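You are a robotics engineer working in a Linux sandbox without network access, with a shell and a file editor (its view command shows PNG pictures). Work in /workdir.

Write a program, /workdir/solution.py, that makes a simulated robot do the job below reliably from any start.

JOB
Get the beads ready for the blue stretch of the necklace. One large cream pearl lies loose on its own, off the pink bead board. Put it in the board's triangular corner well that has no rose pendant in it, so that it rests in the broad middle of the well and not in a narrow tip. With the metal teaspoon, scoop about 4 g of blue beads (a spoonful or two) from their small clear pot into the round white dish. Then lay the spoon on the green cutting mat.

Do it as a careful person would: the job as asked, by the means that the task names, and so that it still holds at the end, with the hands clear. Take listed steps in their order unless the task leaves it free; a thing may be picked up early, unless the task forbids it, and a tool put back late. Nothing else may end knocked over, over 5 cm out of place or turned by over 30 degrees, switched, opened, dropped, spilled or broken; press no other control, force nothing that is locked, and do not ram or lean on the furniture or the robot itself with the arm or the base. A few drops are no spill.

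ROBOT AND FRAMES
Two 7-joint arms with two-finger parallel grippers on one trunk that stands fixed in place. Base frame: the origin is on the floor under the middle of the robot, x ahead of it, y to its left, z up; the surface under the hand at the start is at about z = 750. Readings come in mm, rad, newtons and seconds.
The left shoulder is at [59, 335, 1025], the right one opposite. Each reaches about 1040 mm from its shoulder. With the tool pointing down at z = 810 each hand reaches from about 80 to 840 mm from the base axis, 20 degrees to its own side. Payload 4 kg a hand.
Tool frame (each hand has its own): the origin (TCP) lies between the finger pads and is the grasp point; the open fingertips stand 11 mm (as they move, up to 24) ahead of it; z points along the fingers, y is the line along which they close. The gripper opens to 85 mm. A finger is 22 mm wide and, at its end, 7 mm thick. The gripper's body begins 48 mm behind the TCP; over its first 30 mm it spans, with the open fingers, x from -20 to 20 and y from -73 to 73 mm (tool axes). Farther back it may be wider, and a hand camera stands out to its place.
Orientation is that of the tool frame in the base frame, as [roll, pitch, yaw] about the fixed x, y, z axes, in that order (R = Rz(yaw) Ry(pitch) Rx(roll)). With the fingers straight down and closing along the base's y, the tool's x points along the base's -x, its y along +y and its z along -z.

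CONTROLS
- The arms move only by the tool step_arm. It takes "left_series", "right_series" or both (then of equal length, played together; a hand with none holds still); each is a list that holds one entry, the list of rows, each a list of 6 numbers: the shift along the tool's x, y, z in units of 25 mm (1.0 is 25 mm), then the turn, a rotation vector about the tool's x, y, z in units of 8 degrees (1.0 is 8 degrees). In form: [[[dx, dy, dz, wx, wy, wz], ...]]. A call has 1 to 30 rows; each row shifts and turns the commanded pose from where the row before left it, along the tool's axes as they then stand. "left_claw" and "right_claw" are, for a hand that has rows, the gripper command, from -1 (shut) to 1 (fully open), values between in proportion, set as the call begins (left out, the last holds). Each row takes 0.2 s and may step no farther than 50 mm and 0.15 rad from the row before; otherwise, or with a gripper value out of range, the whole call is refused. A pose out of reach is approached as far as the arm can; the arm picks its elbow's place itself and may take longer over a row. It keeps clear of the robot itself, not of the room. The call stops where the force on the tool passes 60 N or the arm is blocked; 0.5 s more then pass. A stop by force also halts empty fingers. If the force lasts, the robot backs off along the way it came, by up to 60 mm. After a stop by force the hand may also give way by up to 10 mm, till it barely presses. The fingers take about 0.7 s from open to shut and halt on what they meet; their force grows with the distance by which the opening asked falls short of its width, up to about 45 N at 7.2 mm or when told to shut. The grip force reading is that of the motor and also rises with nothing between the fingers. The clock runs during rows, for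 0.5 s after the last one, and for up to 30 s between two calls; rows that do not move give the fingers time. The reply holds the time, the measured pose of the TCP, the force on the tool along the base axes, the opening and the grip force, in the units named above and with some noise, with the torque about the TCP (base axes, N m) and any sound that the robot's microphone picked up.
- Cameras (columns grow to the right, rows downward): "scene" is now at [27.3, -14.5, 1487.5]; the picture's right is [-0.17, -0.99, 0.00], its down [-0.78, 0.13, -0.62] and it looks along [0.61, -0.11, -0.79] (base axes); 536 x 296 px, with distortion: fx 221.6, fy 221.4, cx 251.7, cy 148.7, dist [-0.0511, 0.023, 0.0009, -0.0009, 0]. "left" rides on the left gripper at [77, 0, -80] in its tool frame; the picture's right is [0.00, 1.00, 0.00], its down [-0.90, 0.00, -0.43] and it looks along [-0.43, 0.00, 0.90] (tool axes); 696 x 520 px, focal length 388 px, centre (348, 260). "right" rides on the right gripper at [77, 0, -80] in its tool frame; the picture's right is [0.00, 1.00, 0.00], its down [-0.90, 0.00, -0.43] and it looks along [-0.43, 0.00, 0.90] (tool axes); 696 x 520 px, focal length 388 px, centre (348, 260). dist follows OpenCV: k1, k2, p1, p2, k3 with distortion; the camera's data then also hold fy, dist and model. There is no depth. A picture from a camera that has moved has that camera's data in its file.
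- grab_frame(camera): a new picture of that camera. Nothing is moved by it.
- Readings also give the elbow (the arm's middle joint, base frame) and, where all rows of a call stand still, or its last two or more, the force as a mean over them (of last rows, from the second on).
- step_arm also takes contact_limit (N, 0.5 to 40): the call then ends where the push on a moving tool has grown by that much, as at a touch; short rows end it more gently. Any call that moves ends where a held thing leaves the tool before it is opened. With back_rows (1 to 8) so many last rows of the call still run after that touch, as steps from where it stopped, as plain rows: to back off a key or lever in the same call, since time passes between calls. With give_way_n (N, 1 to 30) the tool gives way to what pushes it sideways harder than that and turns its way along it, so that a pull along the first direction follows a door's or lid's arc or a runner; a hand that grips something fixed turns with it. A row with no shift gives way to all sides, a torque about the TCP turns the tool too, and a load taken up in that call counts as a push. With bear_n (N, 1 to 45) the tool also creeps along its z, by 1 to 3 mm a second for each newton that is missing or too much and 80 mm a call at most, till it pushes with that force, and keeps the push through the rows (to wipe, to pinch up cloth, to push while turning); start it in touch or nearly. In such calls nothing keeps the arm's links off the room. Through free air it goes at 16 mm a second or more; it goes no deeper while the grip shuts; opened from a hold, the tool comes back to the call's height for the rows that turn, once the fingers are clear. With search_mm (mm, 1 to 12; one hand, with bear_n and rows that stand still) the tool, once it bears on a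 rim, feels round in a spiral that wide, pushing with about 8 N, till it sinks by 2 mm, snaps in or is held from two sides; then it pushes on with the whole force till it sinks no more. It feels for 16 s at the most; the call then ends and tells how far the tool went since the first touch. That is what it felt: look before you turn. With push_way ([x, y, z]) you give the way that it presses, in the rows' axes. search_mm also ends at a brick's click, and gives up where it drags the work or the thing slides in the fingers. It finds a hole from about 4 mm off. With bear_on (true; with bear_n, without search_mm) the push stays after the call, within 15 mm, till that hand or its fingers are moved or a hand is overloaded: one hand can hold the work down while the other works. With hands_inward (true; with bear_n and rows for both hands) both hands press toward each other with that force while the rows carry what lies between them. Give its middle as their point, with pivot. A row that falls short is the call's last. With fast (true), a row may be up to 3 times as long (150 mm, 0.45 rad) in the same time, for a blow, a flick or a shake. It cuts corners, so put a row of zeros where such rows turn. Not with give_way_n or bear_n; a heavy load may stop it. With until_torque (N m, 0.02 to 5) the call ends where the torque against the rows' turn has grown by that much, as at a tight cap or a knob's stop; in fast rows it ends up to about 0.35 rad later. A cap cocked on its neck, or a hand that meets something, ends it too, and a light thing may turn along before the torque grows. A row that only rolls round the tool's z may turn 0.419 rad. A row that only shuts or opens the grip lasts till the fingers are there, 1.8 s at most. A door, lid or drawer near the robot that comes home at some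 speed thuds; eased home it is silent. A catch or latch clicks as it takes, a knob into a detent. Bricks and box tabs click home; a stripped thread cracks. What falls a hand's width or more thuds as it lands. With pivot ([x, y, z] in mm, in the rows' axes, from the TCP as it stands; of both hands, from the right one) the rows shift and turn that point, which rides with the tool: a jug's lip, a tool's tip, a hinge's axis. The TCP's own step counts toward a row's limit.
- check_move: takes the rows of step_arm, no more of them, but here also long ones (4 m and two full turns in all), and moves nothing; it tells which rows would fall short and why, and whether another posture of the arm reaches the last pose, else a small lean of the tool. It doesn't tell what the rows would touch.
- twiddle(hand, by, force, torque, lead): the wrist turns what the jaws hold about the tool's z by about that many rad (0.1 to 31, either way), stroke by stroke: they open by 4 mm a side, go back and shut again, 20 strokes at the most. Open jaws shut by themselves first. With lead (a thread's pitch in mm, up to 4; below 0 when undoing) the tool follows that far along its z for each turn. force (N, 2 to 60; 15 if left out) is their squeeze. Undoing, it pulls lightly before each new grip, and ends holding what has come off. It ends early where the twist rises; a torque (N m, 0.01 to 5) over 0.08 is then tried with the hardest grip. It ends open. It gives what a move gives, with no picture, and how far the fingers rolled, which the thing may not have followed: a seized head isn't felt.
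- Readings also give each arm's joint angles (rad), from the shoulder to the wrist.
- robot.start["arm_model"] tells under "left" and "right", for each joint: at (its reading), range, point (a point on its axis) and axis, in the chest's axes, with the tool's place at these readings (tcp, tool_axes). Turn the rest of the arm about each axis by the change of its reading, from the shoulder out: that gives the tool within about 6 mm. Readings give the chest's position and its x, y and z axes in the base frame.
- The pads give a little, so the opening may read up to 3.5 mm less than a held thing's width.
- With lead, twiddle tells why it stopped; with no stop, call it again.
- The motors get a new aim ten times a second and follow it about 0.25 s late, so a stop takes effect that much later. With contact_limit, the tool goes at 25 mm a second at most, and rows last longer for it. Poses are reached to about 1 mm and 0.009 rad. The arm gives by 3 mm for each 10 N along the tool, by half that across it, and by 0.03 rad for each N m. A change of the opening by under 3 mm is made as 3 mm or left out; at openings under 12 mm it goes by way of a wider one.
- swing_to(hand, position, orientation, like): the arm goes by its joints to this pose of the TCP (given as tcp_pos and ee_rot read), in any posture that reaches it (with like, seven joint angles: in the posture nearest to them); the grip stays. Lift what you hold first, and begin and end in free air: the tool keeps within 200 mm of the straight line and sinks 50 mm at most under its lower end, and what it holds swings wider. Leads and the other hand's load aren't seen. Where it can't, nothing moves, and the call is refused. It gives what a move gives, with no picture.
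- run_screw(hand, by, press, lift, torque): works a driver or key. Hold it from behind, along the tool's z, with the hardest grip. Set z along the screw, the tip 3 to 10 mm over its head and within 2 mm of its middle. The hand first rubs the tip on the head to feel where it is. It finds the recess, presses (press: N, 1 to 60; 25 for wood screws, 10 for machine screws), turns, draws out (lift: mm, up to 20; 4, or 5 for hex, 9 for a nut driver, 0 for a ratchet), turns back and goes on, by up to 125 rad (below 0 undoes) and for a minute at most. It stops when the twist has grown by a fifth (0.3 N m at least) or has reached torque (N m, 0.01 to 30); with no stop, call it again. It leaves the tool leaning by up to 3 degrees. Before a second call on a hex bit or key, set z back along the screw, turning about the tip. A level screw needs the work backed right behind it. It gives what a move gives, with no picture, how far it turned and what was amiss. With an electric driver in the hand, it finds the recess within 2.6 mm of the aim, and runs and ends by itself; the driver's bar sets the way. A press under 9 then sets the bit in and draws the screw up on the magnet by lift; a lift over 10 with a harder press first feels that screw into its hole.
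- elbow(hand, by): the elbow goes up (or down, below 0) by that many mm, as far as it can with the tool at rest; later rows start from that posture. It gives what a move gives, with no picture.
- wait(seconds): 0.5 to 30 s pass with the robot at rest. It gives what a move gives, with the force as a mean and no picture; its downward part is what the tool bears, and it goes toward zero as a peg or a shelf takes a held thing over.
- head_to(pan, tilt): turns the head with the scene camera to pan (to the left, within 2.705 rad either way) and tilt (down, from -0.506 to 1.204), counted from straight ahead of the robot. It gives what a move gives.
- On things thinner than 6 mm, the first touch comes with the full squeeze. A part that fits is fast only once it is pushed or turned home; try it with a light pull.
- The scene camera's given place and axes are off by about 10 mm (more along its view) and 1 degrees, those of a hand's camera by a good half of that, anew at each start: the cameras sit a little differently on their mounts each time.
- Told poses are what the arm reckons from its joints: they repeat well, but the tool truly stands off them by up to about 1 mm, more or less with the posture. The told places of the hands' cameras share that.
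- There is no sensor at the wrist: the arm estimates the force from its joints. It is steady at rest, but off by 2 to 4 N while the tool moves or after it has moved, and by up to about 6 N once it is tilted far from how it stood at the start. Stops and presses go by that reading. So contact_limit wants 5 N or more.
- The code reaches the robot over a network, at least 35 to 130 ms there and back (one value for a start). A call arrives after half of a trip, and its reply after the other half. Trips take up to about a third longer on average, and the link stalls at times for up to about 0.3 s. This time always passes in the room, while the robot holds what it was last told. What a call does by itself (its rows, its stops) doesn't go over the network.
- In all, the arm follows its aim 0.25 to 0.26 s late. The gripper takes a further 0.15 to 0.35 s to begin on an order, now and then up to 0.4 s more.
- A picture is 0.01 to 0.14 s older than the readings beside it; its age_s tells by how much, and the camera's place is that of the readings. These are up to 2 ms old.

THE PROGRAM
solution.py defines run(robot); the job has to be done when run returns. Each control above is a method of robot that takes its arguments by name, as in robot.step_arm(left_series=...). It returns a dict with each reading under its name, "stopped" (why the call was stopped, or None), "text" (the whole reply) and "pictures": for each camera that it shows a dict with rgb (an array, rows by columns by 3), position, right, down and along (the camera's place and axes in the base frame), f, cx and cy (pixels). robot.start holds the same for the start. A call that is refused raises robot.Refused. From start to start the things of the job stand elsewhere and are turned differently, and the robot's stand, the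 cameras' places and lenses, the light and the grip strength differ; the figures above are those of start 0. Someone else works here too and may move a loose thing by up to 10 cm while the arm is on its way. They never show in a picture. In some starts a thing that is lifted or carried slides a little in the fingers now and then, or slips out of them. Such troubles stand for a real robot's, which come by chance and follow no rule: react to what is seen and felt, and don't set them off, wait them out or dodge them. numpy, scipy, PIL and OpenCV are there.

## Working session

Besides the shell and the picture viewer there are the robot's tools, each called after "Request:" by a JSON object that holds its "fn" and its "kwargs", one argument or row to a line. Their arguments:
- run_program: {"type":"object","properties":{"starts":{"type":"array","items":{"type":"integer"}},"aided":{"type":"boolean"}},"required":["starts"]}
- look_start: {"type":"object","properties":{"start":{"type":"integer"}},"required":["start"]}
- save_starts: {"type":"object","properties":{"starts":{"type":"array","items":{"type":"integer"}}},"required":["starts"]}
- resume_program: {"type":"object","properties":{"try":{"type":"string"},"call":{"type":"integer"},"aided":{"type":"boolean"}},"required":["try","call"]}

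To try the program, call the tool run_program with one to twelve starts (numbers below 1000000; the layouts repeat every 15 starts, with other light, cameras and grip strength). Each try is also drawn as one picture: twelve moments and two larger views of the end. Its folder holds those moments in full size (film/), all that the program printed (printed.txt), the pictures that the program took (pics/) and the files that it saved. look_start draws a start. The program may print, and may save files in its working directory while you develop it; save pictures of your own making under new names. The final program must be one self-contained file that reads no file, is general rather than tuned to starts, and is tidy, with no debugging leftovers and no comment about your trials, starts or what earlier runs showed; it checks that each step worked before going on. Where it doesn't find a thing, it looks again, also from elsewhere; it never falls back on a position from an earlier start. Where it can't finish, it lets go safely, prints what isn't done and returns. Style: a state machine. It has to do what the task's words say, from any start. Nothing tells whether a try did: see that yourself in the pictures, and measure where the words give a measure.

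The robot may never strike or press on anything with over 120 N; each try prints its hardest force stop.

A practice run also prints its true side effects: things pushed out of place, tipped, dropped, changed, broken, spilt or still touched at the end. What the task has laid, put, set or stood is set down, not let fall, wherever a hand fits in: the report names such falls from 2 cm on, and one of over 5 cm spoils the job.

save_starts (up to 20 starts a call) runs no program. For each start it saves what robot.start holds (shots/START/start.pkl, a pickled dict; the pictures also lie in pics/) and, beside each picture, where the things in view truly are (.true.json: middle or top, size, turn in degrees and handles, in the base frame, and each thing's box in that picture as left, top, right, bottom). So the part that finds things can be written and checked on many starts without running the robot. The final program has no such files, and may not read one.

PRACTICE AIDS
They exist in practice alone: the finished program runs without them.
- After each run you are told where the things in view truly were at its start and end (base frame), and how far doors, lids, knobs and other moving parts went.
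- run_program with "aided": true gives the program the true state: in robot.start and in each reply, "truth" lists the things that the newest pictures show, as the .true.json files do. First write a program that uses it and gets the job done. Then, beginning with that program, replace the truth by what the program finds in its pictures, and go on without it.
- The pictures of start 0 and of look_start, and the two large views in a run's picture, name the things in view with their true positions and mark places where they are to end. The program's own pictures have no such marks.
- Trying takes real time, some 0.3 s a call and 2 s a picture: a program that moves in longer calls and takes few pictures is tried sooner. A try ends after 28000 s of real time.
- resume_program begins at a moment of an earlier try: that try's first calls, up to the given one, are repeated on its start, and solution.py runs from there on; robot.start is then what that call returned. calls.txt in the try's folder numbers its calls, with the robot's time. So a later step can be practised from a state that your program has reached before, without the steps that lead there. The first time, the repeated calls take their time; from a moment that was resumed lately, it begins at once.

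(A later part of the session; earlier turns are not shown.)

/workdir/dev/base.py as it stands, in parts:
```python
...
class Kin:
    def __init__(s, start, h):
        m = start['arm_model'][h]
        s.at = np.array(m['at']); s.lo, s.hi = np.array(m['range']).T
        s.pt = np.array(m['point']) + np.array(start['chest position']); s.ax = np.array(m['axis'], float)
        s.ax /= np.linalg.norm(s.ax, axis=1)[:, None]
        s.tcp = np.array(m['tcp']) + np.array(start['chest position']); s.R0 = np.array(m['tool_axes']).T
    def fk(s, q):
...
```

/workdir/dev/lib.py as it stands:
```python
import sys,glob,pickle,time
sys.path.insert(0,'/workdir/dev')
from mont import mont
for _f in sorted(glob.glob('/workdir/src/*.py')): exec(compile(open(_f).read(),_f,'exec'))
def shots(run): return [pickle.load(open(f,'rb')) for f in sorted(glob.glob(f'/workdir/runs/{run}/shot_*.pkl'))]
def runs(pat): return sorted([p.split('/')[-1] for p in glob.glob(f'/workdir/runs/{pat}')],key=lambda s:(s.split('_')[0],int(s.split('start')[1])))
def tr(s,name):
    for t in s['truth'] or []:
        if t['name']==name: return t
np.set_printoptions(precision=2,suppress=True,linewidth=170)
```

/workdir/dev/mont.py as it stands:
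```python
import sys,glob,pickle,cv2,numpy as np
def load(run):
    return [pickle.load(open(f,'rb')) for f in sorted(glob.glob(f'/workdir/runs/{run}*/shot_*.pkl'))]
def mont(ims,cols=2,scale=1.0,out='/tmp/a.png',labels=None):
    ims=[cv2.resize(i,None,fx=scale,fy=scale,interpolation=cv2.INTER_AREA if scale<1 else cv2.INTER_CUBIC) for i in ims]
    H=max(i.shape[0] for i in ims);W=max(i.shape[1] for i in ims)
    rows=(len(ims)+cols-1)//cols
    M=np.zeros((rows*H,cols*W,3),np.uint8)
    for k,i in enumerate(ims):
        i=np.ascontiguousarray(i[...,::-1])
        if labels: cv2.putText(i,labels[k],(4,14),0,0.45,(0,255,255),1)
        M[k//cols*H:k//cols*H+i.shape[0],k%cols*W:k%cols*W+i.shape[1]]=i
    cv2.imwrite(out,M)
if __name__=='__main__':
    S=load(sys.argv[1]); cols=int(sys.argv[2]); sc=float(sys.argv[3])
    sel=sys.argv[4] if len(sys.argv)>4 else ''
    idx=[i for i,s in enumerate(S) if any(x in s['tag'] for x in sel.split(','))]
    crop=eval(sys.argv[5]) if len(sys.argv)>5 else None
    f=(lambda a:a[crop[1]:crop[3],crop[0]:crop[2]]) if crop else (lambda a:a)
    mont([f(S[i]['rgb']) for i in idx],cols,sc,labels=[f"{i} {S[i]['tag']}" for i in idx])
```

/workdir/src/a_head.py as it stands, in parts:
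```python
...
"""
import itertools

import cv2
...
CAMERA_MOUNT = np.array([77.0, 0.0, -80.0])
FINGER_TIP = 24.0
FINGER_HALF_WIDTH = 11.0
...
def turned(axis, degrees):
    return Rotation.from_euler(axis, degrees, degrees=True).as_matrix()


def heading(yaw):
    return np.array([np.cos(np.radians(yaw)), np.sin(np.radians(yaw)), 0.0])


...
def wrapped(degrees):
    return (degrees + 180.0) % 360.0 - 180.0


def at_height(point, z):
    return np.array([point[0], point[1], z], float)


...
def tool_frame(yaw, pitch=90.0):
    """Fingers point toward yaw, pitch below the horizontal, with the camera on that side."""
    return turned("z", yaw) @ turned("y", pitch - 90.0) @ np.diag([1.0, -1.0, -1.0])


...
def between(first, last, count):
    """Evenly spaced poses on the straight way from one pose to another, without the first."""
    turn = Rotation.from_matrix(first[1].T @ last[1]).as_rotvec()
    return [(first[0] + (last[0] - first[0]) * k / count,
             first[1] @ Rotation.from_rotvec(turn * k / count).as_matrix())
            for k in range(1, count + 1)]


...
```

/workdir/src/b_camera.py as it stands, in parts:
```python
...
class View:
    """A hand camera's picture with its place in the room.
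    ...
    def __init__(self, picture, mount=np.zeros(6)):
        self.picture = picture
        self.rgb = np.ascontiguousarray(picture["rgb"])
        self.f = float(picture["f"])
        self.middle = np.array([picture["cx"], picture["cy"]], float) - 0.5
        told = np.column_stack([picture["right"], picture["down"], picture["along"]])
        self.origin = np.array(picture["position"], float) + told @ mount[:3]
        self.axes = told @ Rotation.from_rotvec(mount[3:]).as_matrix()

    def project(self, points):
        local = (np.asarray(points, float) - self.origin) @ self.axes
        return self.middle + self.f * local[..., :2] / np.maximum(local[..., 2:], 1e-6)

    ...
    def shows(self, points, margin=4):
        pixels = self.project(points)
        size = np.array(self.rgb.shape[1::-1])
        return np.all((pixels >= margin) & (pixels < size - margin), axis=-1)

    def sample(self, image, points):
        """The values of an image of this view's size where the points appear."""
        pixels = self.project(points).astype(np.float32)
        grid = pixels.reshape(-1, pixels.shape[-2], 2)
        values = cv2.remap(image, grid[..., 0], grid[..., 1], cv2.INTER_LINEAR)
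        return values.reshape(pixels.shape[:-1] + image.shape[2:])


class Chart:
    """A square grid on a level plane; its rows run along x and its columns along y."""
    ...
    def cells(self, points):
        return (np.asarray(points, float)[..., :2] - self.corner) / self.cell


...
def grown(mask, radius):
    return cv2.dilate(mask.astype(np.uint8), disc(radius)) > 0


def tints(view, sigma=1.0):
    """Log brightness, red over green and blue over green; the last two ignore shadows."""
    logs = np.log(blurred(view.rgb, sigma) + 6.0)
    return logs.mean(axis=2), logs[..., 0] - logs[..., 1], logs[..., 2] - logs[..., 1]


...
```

View /tmp/a.png

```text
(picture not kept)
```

```bash
cd /workdir && cat > /tmp/c.py <<'E'
exec(open('/workdir/dev/lib.py').read())
M=pickle.load(open('/workdir/dev/mounts.pkl','rb'))
print('  (bright,red,blue): wood | mat | pink | dish | beads | pearl | spoon')
for r in runs('017*'):
    S=shots(r); T=lambda n:np.array([tr(s,n) for s in S if tr(s,n)][0]['centre'])
    mat=T('cutting mat')
    for h,sg in (('left',1),('right',-1)):
        s=[x for x in S if x['cam']==h and x['tag']=='survey'][0]; v=View(s,M[r,h]); t=np.dstack(tints(v))
        def med(c,rad,z):
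            ch=Chart(c,rad,rad/10,z); ok=v.shows(ch.points)
            return ' '.join('%5.2f'%a for a in np.median(v.sample(t,ch.points)[ok],axis=0)) if ok.mean()>0.6 else ' '*17
        sp=tr(S[0],'teaspoon')
        print(r[-1],h[0],med([480,sg*200],100,750),'|',med(mat+[-190,sg*200,0],25,753),'|',med(mat+[-140,0,0],8,766),'|',med(T('sorting dish'),30,760),'|',med(T('pot of blue beads'),12,775),'|',med(T('8 mm cream pearl bead'),2,754),'|',med(T('teaspoon')+47*heading(sp['yaw']),8,757))
E
python3 /tmp/c.py
```

```text
  (bright,red,blue): wood | mat | pink | dish | beads | pearl | spoon
0 l  4.81  0.24 -0.30 |  4.39 -0.08 -0.11 |  4.43  0.07 -0.02 |  4.95  0.08 -0.06 |                   |  4.70  0.22 -0.19 |  4.11  0.13 -0.12
0 r  4.79  0.24 -0.25 |  3.78 -0.21 -0.09 |  5.10  0.42  0.07 |  4.93  0.08 -0.01 |  3.92 -0.36  0.47 |  4.88  0.16 -0.10 |                  
1 l  4.83  0.20 -0.31 |  4.52 -0.09 -0.07 |  3.39  0.21 -0.19 |  5.29  0.04 -0.05 |  3.76 -0.47  0.46 |  5.04  0.13 -0.13 |  4.08  0.09 -0.13
1 r  4.87  0.23 -0.34 |  4.02 -0.21 -0.15 |  3.34  0.21 -0.25 |  5.32  0.05 -0.06 |  3.92 -0.37  0.40 |  4.93  0.16 -0.16 |                  
2 l  4.92  0.24 -0.30 |  4.53 -0.09 -0.09 |  5.18  0.45  0.03 |  5.13  0.09 -0.07 |  3.95 -0.41  0.46 |  4.85  0.20 -0.17 |  4.33  0.14 -0.13
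2 r  4.82  0.25 -0.32 |  4.03 -0.19 -0.15 |  5.16  0.40  0.02 |  4.99  0.10 -0.08 |  3.97 -0.28  0.39 |  4.87  0.20 -0.17 |                  
3 l  5.06  0.22 -0.32 |  4.70 -0.10 -0.10 |  5.36  0.31  0.02 |  5.45  0.07 -0.06 |                   |                   |  4.39  0.14 -0.15
3 r  5.02  0.22 -0.33 |  4.12 -0.21 -0.16 |  5.31  0.31  0.00 |  5.39  0.07 -0.07 |  4.10 -0.37  0.42 |  5.13  0.16 -0.17 |                  
4 l  4.77  0.23 -0.29 |  4.46 -0.08 -0.08 |  3.16  0.19 -0.17 |  4.96  0.07 -0.06 |  4.10 -0.12  0.32 |  4.72  0.21 -0.20 |  4.12  0.11 -0.11
4 r  4.78  0.20 -0.26 |  3.90 -0.25 -0.09 |  5.19  0.34  0.07 |  5.02  0.04 -0.03 |  3.96 -0.42  0.49 |  4.89  0.13 -0.11 |                  
5 l  4.99  0.20 -0.28 |  4.60 -0.13 -0.07 |  4.56  0.02 -0.03 |  5.06  0.04 -0.06 |                   |  4.93  0.16 -0.18 |  4.30  0.08 -0.10
5 r  4.92  0.21 -0.30 |  4.08 -0.25 -0.13 |  5.29  0.37  0.04 |  4.98  0.06 -0.06 |  3.94 -0.44  0.46 |  5.05  0.15 -0.13 |                  
6 l  5.06  0.20 -0.25 |  4.57 -0.11 -0.05 |  5.13  0.38  0.06 |  5.24  0.06 -0.03 |                   |  5.11  0.13 -0.10 |  4.26  0.11 -0.09
6 r  4.84  0.25 -0.29 |  3.94 -0.22 -0.12 |  5.15  0.42  0.05 |                   |  3.88 -0.40  0.47 |  4.97  0.16 -0.12 |                  
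7 l  4.94  0.21 -0.29 |  4.53 -0.09 -0.08 |  4.57  0.10 -0.02 |  5.01  0.08 -0.05 |  4.19 -0.28  0.43 |  4.75  0.23 -0.24 |  4.38  0.11 -0.09
7 r  5.16  0.20 -0.30 |  4.32 -0.22 -0.14 |  5.43  0.20  0.02 |  5.20  0.07 -0.07 |  4.42 -0.36  0.42 |  5.19  0.14 -0.15 |                  
```

```bash
cd /workdir && cat > /tmp/c.py <<'E'
exec(open('/workdir/dev/lib.py').read())
M=pickle.load(open('/workdir/dev/mounts.pkl','rb'))
ims=[];L=[]
r='017_start2'; S=shots(r); w=np.array(tr(S[12],'bead board corner well')['top'])
for tag,z in [('well',766),('cal1',766),('cal2',766),('well',755),('cal1',755),('cal2',755)]:
    s=[x for x in S if x['cam']=='right' and x['tag']==tag][0]
    v=View(s,M[r,'right']); ch=Chart(w+[0,10,0],50,0.2,z); im=v.sample(v.rgb,ch.points).copy()
    for k in range(-40,61,10):
        for j in range(-50,51,10):
            c=ch.cells(w+[j,k,0]); cv2.circle(im,(int(c[1]),int(c[0])),1 if (j or k) else 4,(0,0,255),-1)
    ims.append(im); L.append(f'{tag} {z}')
mont(ims,3,1.0,labels=L)
E
python3 /tmp/c.py
```

```text
(no output)
```

View /tmp/a.png

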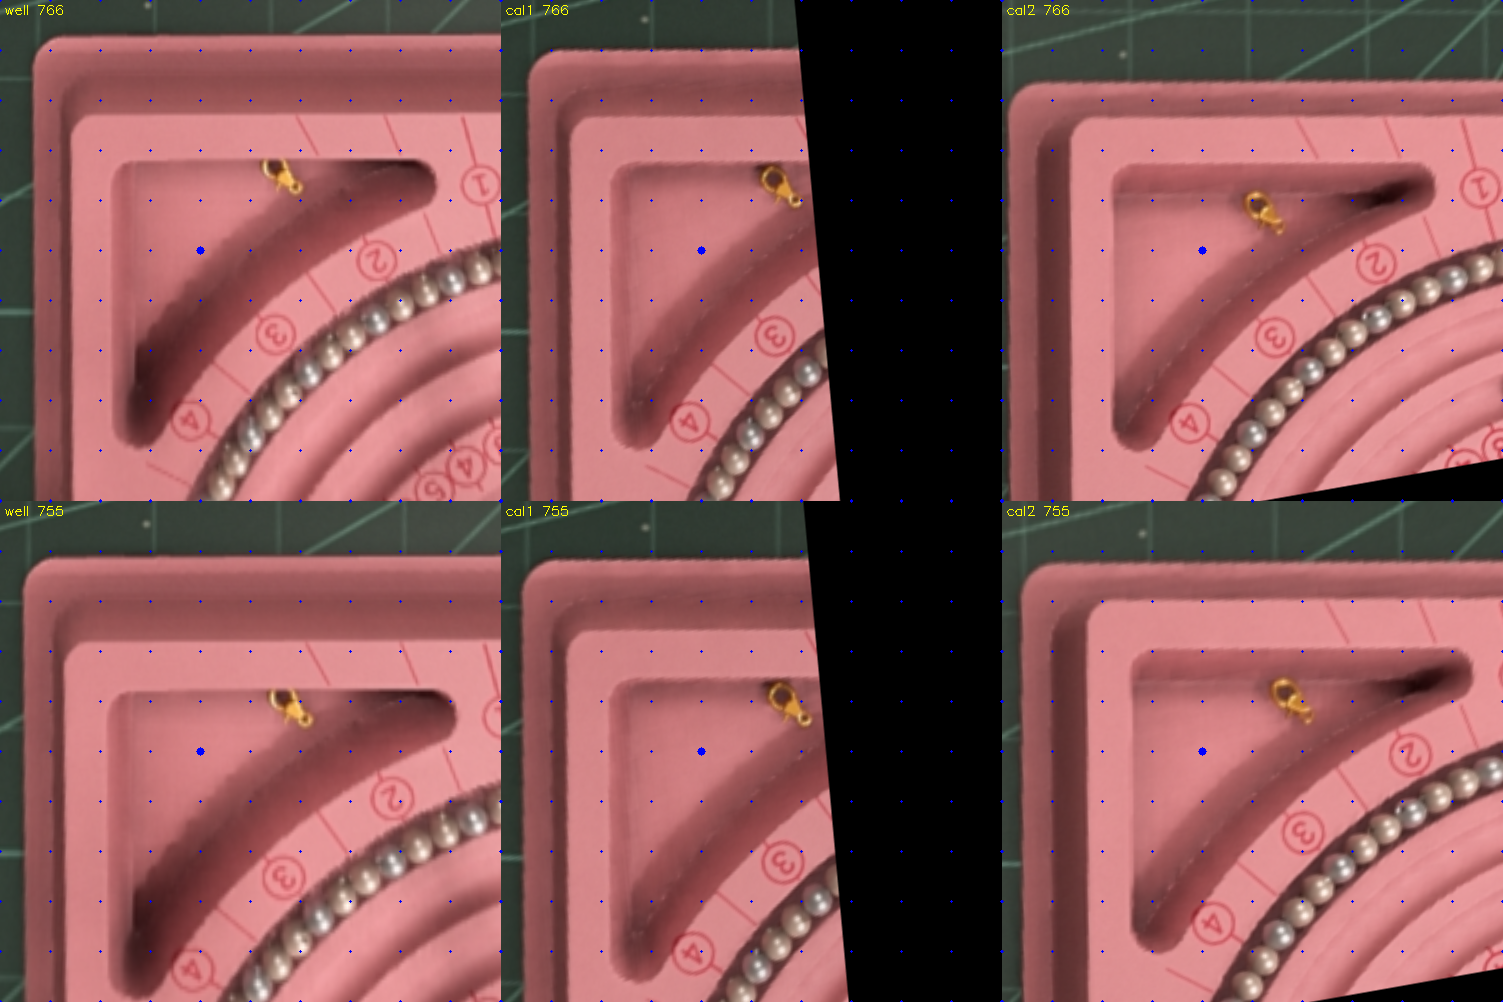

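```bash
cd /workdir && cat > src/c_arm.py <<'E'
# ---------------------------------------------------------------- arms

class Reach:
    """The arm's kinematics, for judging many ways at once before one is taken."""

    SEEDS = np.array([[0.0, 0.7, swivel, 1.5, *wrist, roll]
                      for swivel in (-0.4, -1.1)
                      for wrist in ((0.4, 1.2), (0.4, -0.6), (2.0, 1.0), (-1.5, 1.0))
                      for roll in (-1.8, 0.0, 1.8)])

    def __init__(self, start, side):
        model = start["arm_model"][side]
        chest, frame = np.array(start["chest position"]), np.array(start["chest axes"]).T
        self.at = np.array(model["at"])
        self.low, self.high = np.array(model["range"]).T
        self.points = np.array(model["point"]) @ frame.T + chest
        self.axes = np.array(model["axis"]) @ frame.T
        self.axes /= np.linalg.norm(self.axes, axis=1, keepdims=True)
        self.tcp = frame @ model["tcp"] + chest
        self.tool = frame @ np.array(model["tool_axes"]).T
        self.shoulder = self.points[1]

    def forward(self, joints):
        """TCP, tool frame, joint points and joint axes for a batch of postures."""
        frame = np.tile(np.eye(3), (len(joints), 1, 1))
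        shift = np.zeros((len(joints), 3))
        points, axes = [], []
        for point, axis, angle in zip(self.points, self.axes, (joints - self.at).T):
            points.append(frame @ point + shift)
            axes.append(frame @ axis)
            frame = frame @ Rotation.from_rotvec(angle[:, None] * axis).as_matrix()
            shift = points[-1] - frame @ point
        return frame @ self.tcp + shift, frame @ self.tool, np.stack(points, 1), np.stack(axes, 1)

    def solve(self, joints, places, frames, rounds):
        """Postures near the given ones that reach the poses, and the room that each leaves."""
        for _ in range(rounds):
            tcp, tool, points, axes = self.forward(joints)
            turn = Rotation.from_matrix(frames @ tool.transpose(0, 2, 1)).as_rotvec()
            error = np.concatenate([(places - tcp) / 300.0, turn], axis=1)
            lever = np.concatenate([np.cross(axes, tcp[:, None] - points) / 300.0, axes], axis=2)
            normal = lever.transpose(0, 2, 1) @ lever + 1e-3 * np.eye(6)
            step = (lever @ np.linalg.solve(normal, error[..., None]))[..., 0]
            step *= 0.4 / np.maximum(0.4, np.abs(step).max(axis=1, keepdims=True))
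            joints = np.clip(joints + step, self.low, self.high)
        room = np.minimum(joints - self.low, self.high - joints) * [1.0, 1.0, 1.0, 0.6, 0.6, 1.3, 0.6]
        elbow_room = (points[:, 3, 2] - TABLE - 220.0) / 400.0
        missed = np.maximum(0.0, np.linalg.norm(error, axis=1) - 0.02)
        return joints, np.minimum(room.min(axis=1), elbow_room) - 10.0 * missed

    def follow(self, joints, ways):
        """The least room to the arm's limits along each way (equally many poses each)."""
        places = np.array([[pose[0] for pose in way] for way in ways]).swapaxes(0, 1)
        frames = np.array([[pose[1] for pose in way] for way in ways]).swapaxes(0, 1)
        joints = np.broadcast_to(joints, (len(ways), 7))
        place, frame = self.forward(joints)[:2]
        least = np.full(len(ways), np.inf)
        for goal, goal_frame in zip(places, frames):
            turn = Rotation.from_matrix(frame.transpose(0, 2, 1) @ goal_frame).as_rotvec()
            count = 1 + int(max(np.linalg.norm(turn, axis=1).max() / 0.25,
                                np.linalg.norm(goal - place, axis=1).max() / 70.0))
            for part in np.arange(1, count + 1) / count:
                joints, room = self.solve(joints, place + part * (goal - place),
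                                          frame @ Rotation.from_rotvec(part * turn).as_matrix(), 3)
                least = np.minimum(least, room)
            place, frame = goal, goal_frame
        return least

    def enter(self, ways):
        """For each way, the room that its best first posture leaves, and that posture."""
        firsts = {}
        for way in ways:
            firsts.setdefault(way[0][0].tobytes() + way[0][1].tobytes(), way[0])
        count = len(self.SEEDS)
        joints, room = self.solve(np.tile(self.SEEDS, (len(firsts), 1)),
                                  np.repeat([pose[0] for pose in firsts.values()], count, axis=0),
                                  np.repeat([pose[1] for pose in firsts.values()], count, axis=0), 30)
        choices = {}
        for key, postures, rooms in zip(firsts, joints.reshape(-1, count, 7), room.reshape(-1, count)):
            choices[key] = []
            for k in np.argsort(-rooms):
                if rooms[k] > 0 and all(np.abs(postures[k] - other).max() > 0.45 for other in choices[key]):
                    choices[key].append(postures[k])
        trials = [(k, posture) for k, way in enumerate(ways)
                  for posture in choices[way[0][0].tobytes() + way[0][1].tobytes()][:4]]
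        best, postures = np.full(len(ways), -1.0), [None] * len(ways)
        if trials:
            rooms = self.follow(np.array([posture for _, posture in trials]), [ways[k] for k, _ in trials])
            for (k, posture), room in zip(trials, rooms):
                if room > best[k]:
                    best[k], postures[k] = room, posture
        return best, postures


E
cat > /tmp/c.py <<'E'
exec(open('/workdir/dev/lib.py').read())
st=pickle.load(open('/workdir/shots/6/start.pkl','rb'))
K=Reach(st,'left'); S=shots('016_start6')
def pose(s): return np.array(s['rep']['left_tcp_pos']),Rotation.from_euler('xyz',s['rep']['left_ee_rot']).as_matrix()
for a,b in zip(S[:9],S[1:10]):
    q=np.array([a['rep']['left_joint angles']])
    for p,R in between(pose(a),pose(b),10): q,room=K.solve(q,p[None],R[None],3)
    print(b['tag'],q[0],np.array(b['rep']['left_joint angles']),room)
K=Reach(st,'right'); S=[s for s in shots('017_start6') if s['cam']=='right']
def pose(s): return np.array(s['rep']['right_tcp_pos']),Rotation.from_euler('xyz',s['rep']['right_ee_rot']).as_matrix()
for a,b in zip(S[:9],S[1:10]):
    q=np.array([a['rep']['right_joint angles']])
    for p,R in between(pose(a),pose(b),10): q,room=K.solve(q,p[None],R[None],3)
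    print(b['tag'],q[0],np.array(b['rep']['right_joint angles']),room)
print(st['chest axes'])
E
python3 /tmp/c.py
```

```text
B out [-0.11  1.08 -1.06  1.97  0.74  0.2   0.57] [-0.1   1.08 -1.06  1.97  0.72  0.2   0.58] [0.34]
B dump [ 1.01  1.14 -0.58  0.62  0.72  1.9   0.43] [ 1.01  1.14 -0.6   0.62  0.74  1.91  0.42] [0.18]
C deep [ 0.5   0.88 -0.83  1.47  0.65  0.98  0.3 ] [ 0.5   0.88 -0.83  1.47  0.65  0.98  0.3 ] [0.63]
C out [-0.09  1.07 -1.05  1.97  0.76  0.18  0.54] [-0.09  1.07 -1.05  1.97  0.74  0.18  0.56] [0.34]
C dump [ 1.02  1.15 -0.59  0.58  0.72  1.92  0.44] [ 1.02  1.15 -0.61  0.58  0.74  1.93  0.43] [0.16]
A deep [ 0.51  0.89 -0.83  1.46  0.66  0.99  0.29] [ 0.5   0.89 -0.84  1.46  0.67  0.99  0.29] [0.64]
A out [-0.08  1.08 -1.06  1.96  0.77  0.19  0.52] [-0.08  1.08 -1.06  1.96  0.79  0.19  0.51] [0.34]
A dump [ 1.03  1.16 -0.61  0.56  0.75  1.94  0.44] [ 1.03  1.16 -0.61  0.56  0.75  1.94  0.44] [0.14]
B deep [ 0.51  0.89 -0.84  1.45  0.66  1.01  0.29] [ 0.5   0.91 -0.87  1.45  0.69  1.02  0.27] [0.65]
cal0 [-0.32  0.84 -0.94  1.32  0.67  1.32  2.52] [-0.31  0.83 -0.93  1.32  0.66  1.31  2.52] [0.32]
cal1 [-0.09  0.87 -0.54  1.2   0.44  1.18  1.2 ] [-0.1   0.88 -0.55  1.2   0.45  1.19  1.2 ] [0.7]
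cal2 [ 0.04  0.85 -0.2   1.14  0.17  1.17 -0.06] [ 0.05  0.85 -0.19  1.14  0.15  1.16 -0.06] [0.66]
cal3 [ 0.04  0.76 -0.56  1.23  0.4   1.26  1.06] [ 0.03  0.77 -0.57  1.23  0.41  1.26  1.06] [0.72]
cal4 [-0.19  0.98 -0.87  1.24  0.74  1.23  2.46] [-0.18  0.98 -0.85  1.24  0.72  1.23  2.47] [0.36]
well [ 0.01  1.12 -0.82  0.95  0.74  1.32  2.48] [ 0.01  1.11 -0.81  0.95  0.74  1.32  2.48] [0.34]
wells [ 0.19  1.17 -0.8   0.75  0.73  1.42  2.44] [ 0.18  1.18 -0.82  0.75  0.74  1.43  2.43] [0.37]
pearl_hi [-0.26  0.84 -0.91  1.55  0.72  1.11  2.33] [-0.26  0.83 -0.89  1.55  0.7   1.1   2.34] [0.44]
pearl_lo [-0.23  0.93 -0.82  1.61  0.79  0.97  2.27] [-0.23  0.93 -0.84  1.61  0.81  0.98  2.26] [0.47]
[[1.0, -0.0002, 0.0], [0.0002, 1.0, 0.0], [0.0, 0.0, 1.0]]
```

```bash
cd /workdir && cat > /tmp/c.py <<'E'
exec(open('/workdir/dev/lib.py').read())
import json
def layouts():
    for s in range(15):
        yield s,{t['name']:t for t in json.load(open(f'/workdir/shots/{s}/pics/000_scene.true.json'))['things']}
for AL,TH,PO in ((45,72,62),(38,72,62),(38,66,56)):
  R0=tool_frame(0,AL); hp=np.array([-98,0,750.4])-R0@[-11,0,24.]-[0,0,758.5]
  def sp(tip,yaw,pitch,roll=0):
    S=turned('z',yaw)@turned('y',pitch)@turned('x',roll); return np.array(tip,float)+S@hp,S@R0
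  print(AL,TH,PO)
  for s,T in layouts():
    st=pickle.load(open(f'/workdir/shots/{s}/start.pkl','rb'))
    pot=at_height(T['pot of blue beads']['centre'],750); dish=at_height(T['sorting dish']['centre'],750)
    t=T['teaspoon']; tip=at_height(np.array(t['centre'])+70*heading(t['yaw']),758.5)
    line='%2d'%s; t0=time.time()
    for h in ('left','right'):
        K=Reach(st,h); ways=[]; keys=[]
        for y in range(-180,180,15):
            u=heading(y)
            for d in (-70,-35,0,35,70):
                w=heading(y+d)
                ways.append([sp(pot+[0,0,100],y,0),sp(pot-10*u+[0,0,70],y,TH),sp(pot-7*u+[0,0,6],y,TH),sp(pot+23*u+[0,0,6],y,48),sp(pot+20*u+[0,0,75],y,0),sp(dish+10*w+[0,0,75],y+d,0),sp(dish+[0,0,16],y+d,PO)]); keys.append((y,d))
        room,_=K.enter(ways); k=np.argmax(room)
        good=[i for i in np.argsort(-room)[:40] if room[i]>0]
        line+=' | %s %5.2f %-12s'%(h[0],room[k],keys[k])
        if good:
            W=[[sp(tip+[0,0,70],t['yaw'],0),sp(tip,t['yaw'],0),sp(tip+[0,0,75],t['yaw'],0),sp((tip+pot)/2+[0,0,80],t['yaw']+(wrapped(keys[i][0]-t['yaw'])+e)/2,0)]+ways[i] for i in good for e in (0,-360*np.sign(wrapped(keys[i][0]-t['yaw'])))]
            r2,_=K.enter(W); j=np.argmax(r2); line+='direct %5.2f'%r2[j]
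        else: line+=' '*12
    print(line,'%.1fs'%(time.time()-t0))
E
python3 /tmp/c.py
```

```text
45 72 62
 0 | l -1.00 (-180, -70)              | r  0.60 (-75, 35)   direct  0.49 0.8s
 1 | l  0.42 (-120, 35)  direct  0.40 | r  0.32 (120, 0)    direct -1.00 0.9s
 2 | l  0.28 (-90, -35)  direct  0.12 | r  0.52 (105, 35)   direct  0.57 1.3s
 3 | l  0.44 (-135, 35)  direct  0.34 | r  0.32 (105, 0)    direct  0.32 1.1s
 4 | l  0.18 (30, 0)     direct  0.17 | r  0.56 (120, 0)    direct -1.00 0.6s
 5 | l  0.53 (-135, 0)   direct  0.46 | r  0.29 (-60, 0)    direct -1.00 0.8s
 6 | l  0.36 (0, 70)     direct  0.36 | r  0.23 (120, -35)  direct -1.00 0.9s
 7 | l  0.41 (-90, -35)  direct  0.25 | r  0.56 (105, 35)   direct -1.00 0.8s
 8 | l  0.25 (-90, -35)  direct -1.00 | r  0.54 (135, 0)    direct  0.48 0.9s
 9 | l  0.43 (-135, 0)   direct  0.43 | r  0.31 (135, -35)  direct -1.00 0.9s
10 | l  0.44 (-135, 35)  direct  0.35 | r  0.36 (105, 0)    direct -1.00 0.9s
11 | l  0.47 (-105, 0)   direct  0.01 | r  0.15 (-30, 0)    direct -1.00 1.0s
12 | l  0.54 (-120, 0)   direct  0.10 | r  0.51 (120, 0)    direct -1.00 0.8s
13 | l  0.50 (-105, 0)   direct -1.00 | r  0.59 (105, 0)    direct -1.00 0.6s
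14 | l  0.54 (-135, 35)  direct  0.14 | r  0.47 (120, 0)    direct -1.00 0.7s
38 72 62
 0 | l -1.00 (-180, -70)              | r  0.57 (90, 35)    direct  0.39 0.8s
 1 | l  0.43 (-120, 35)  direct  0.38 | r  0.36 (120, 0)    direct -1.00 0.8s
 2 | l  0.28 (-90, -35)  direct  0.11 | r  0.53 (105, 35)   direct  0.50 1.1s
 3 | l  0.45 (-135, 35)  direct  0.34 | r  0.32 (105, 0)    direct  0.32 1.1s
 4 | l  0.26 (30, 0)     direct  0.24 | r  0.55 (-60, 35)   direct -1.00 0.6s
 5 | l  0.49 (-120, 0)   direct  0.38 | r  0.30 (120, 0)    direct -1.00 0.8s
 6 | l  0.37 (-120, 0)   direct  0.37 | r  0.24 (120, -35)  direct -1.00 0.8s
 7 | l  0.42 (-90, -35)  direct  0.27 | r  0.52 (105, 35)   direct -1.00 0.8s
 8 | l  0.25 (15, 35)    direct -1.00 | r  0.53 (135, 0)    direct  0.42 0.8s
 9 | l  0.44 (-135, 0)   direct  0.36 | r  0.31 (135, -35)  direct -1.00 0.8s
10 | l  0.47 (-135, 35)  direct  0.36 | r  0.35 (105, 0)    direct -1.00 0.8s
11 | l  0.47 (-135, 35)  direct -1.00 | r  0.18 (90, 35)    direct -1.00 0.6s
12 | l  0.53 (-105, 0)   direct -1.00 | r  0.52 (105, 0)    direct -1.00 0.6s
13 | l  0.52 (-105, 0)   direct -1.00 | r  0.59 (105, 0)    direct -1.00 0.6s
14 | l  0.53 (-135, 35)  direct  0.02 | r  0.49 (135, -35)  direct -1.00 0.6s
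38 66 56
 0 | l -1.00 (-180, -70)              | r  0.57 (90, 35)    direct  0.39 0.7s
 1 | l  0.43 (-120, 35)  direct  0.38 | r  0.47 (120, -35)  direct -1.00 0.8s
 2 | l  0.31 (-135, -35) direct  0.11 | r  0.53 (105, 35)   direct  0.50 1.1s
 3 | l  0.48 (15, 35)    direct  0.34 | r  0.32 (105, 0)    direct  0.32 1.0s
 4 | l  0.33 (-120, 0)   direct  0.24 | r  0.55 (-60, 35)   direct -1.00 0.8s
 5 | l  0.52 (0, 35)     direct  0.38 | r  0.30 (-60, 35)   direct -1.00 0.8s
 6 | l  0.40 (-135, 0)   direct  0.40 | r  0.24 (120, -35)  direct -1.00 0.9s
 7 | l  0.43 (-105, -35) direct  0.27 | r  0.53 (105, 35)   direct -1.00 0.8s
 8 | l  0.28 (-135, -35) direct -1.00 | r  0.53 (135, 0)    direct  0.42 0.8s
 9 | l  0.46 (-150, 0)   direct  0.36 | r  0.31 (-45, 35)   direct -1.00 0.8s
10 | l  0.47 (-135, 35)  direct  0.36 | r  0.35 (105, 0)    direct -1.00 0.9s
11 | l  0.49 (-120, 0)   direct -1.00 | r  0.37 (120, -35)  direct -1.00 0.5s
12 | l  0.56 (-105, 0)   direct -1.00 | r  0.59 (105, 0)    direct -1.00 0.5s
13 | l  0.52 (-105, 0)   direct -1.00 | r  0.59 (105, 0)    direct -1.00 0.5s
14 | l  0.53 (-135, 35)  direct  0.02 | r  0.51 (135, -35)  direct -1.00 0.6s
```

```bash
cd /workdir && python3 - <<'E'
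import re
p='src/b_camera.py'; s=open(p).read()
s=s.replace('''        self.axes = told @ Rotation.from_rotvec(mount[3:]).as_matrix()
''','''        self.axes = told @ Rotation.from_rotvec(mount[3:]).as_matrix()
        self.tool = told @ CAMERA_AXES.T
        self.tcp = np.array(picture["position"], float) - self.tool @ CAMERA_MOUNT
''')
s=s.replace('''    def sample(self, image, points):''','''    @functools.cached_property
    def clear(self):
        """Where the hand's own fingers do not hide the room."""
        half = self.picture["opening"] / 2.0
        tip = np.sqrt(57.5 ** 2 - (half - 5.5) ** 2) - 33.0
        finger = [(12, half - 1.5, tip + 1), (12, half + 9, tip + 1), (12, half - 1.5, tip - 42),
                  (14, half + 20, tip - 16), (14, half + 24, tip - 42)]
        link = [(20, half + 1, tip - 34), (20, half + 30, tip - 34), (20, half + 50, tip - 42),
                (20, 85, -40), (20, 5, -45)]
        hidden = np.zeros(self.rgb.shape[:2], np.uint8)
        for part, side in itertools.product((finger, link), (1, -1)):
            corners = np.array([(x * face, y * side, z) for x, y, z in part for face in (1, -1)])
            pixels = np.clip(self.project(self.tcp + corners @ self.tool.T), -3000, 3000)
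            cv2.fillConvexPoly(hidden, cv2.convexHull(pixels.astype(np.int32)), 1)
        return hidden == 0

    def sample(self, image, points):''')
open(p,'w').write(s)
p='src/a_head.py'; s=open(p).read()
s=s.replace("import itertools\n","import functools\nimport itertools\n").replace("FINGER_TIP =","CAMERA_AXES = np.array([[0.0, -0.903, -0.4296], [1.0, 0.0, 0.0], [0.0, -0.4296, 0.903]])\nFINGER_TIP =")
open(p,'w').write(s)
p='dev/lib.py'; s=open(p).read()
s=s.replace("def shots(run): return [pickle.load(open(f,'rb')) for","def _ld(f):\n    d=pickle.load(open(f,'rb'))\n    if 'opening' not in d and d.get('cam') in('left','right'): d['opening']=d['rep'][d['cam']+'_gripper_width']\n    return d\ndef shots(run): return [_ld(f) for")
open(p,'w').write(s)
E
cat > /tmp/c.py <<'E'
exec(open('/workdir/dev/lib.py').read())
M=pickle.load(open('/workdir/dev/mounts.pkl','rb'))
ims=[];L=[]
for r,tag in [('017_start0','cal1'),('017_start1','cal1'),('017_start0','pearl_hi'),('017_start1','pearl_lo'),('017_start7','pearl_held'),('017_start3','well_after')]:
    s=[x for x in shots(r) if x['cam']=='right' and x['tag']==tag][0]; v=View(s,M[r,'right'])
    im=(255*(v.rgb/255.)**0.6).astype(np.uint8); e=v.clear&grown(~v.clear,1); im[e]=(255,255,0); ims.append(im[220:]); L.append(r+tag)
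    print(v.tcp-s['rep']['right_tcp_pos'])
mont(ims,3,0.9,labels=L)
ims=[]
for r in ['017_start3','017_start7','017_start5','017_start0']:
    s=shots(r)[0]; v=View(s,M[r,'left']); t=tr(s,'teaspoon'); u=heading(t['yaw']); n=heading(t['yaw']+90)
    a,b=np.meshgrid(np.arange(-80,80,.2),np.arange(-20,20,.2))
    P=at_height(t['centre'],758)+a[...,None]*u+b[...,None]*n
    ims.append(v.sample(v.rgb,P))
mont(ims,2,1,out='/tmp/b.png')
E
python3 /tmp/c.py
```

```text
[ 0.12 -0.32  0.23]
[-0.07 -0.35  0.38]
[ 0.27 -0.17  0.27]
[ 0.07 -0.21  0.47]
[-1.95 -0.32 -0.44]
[-0.04  0.01  0.16]
```

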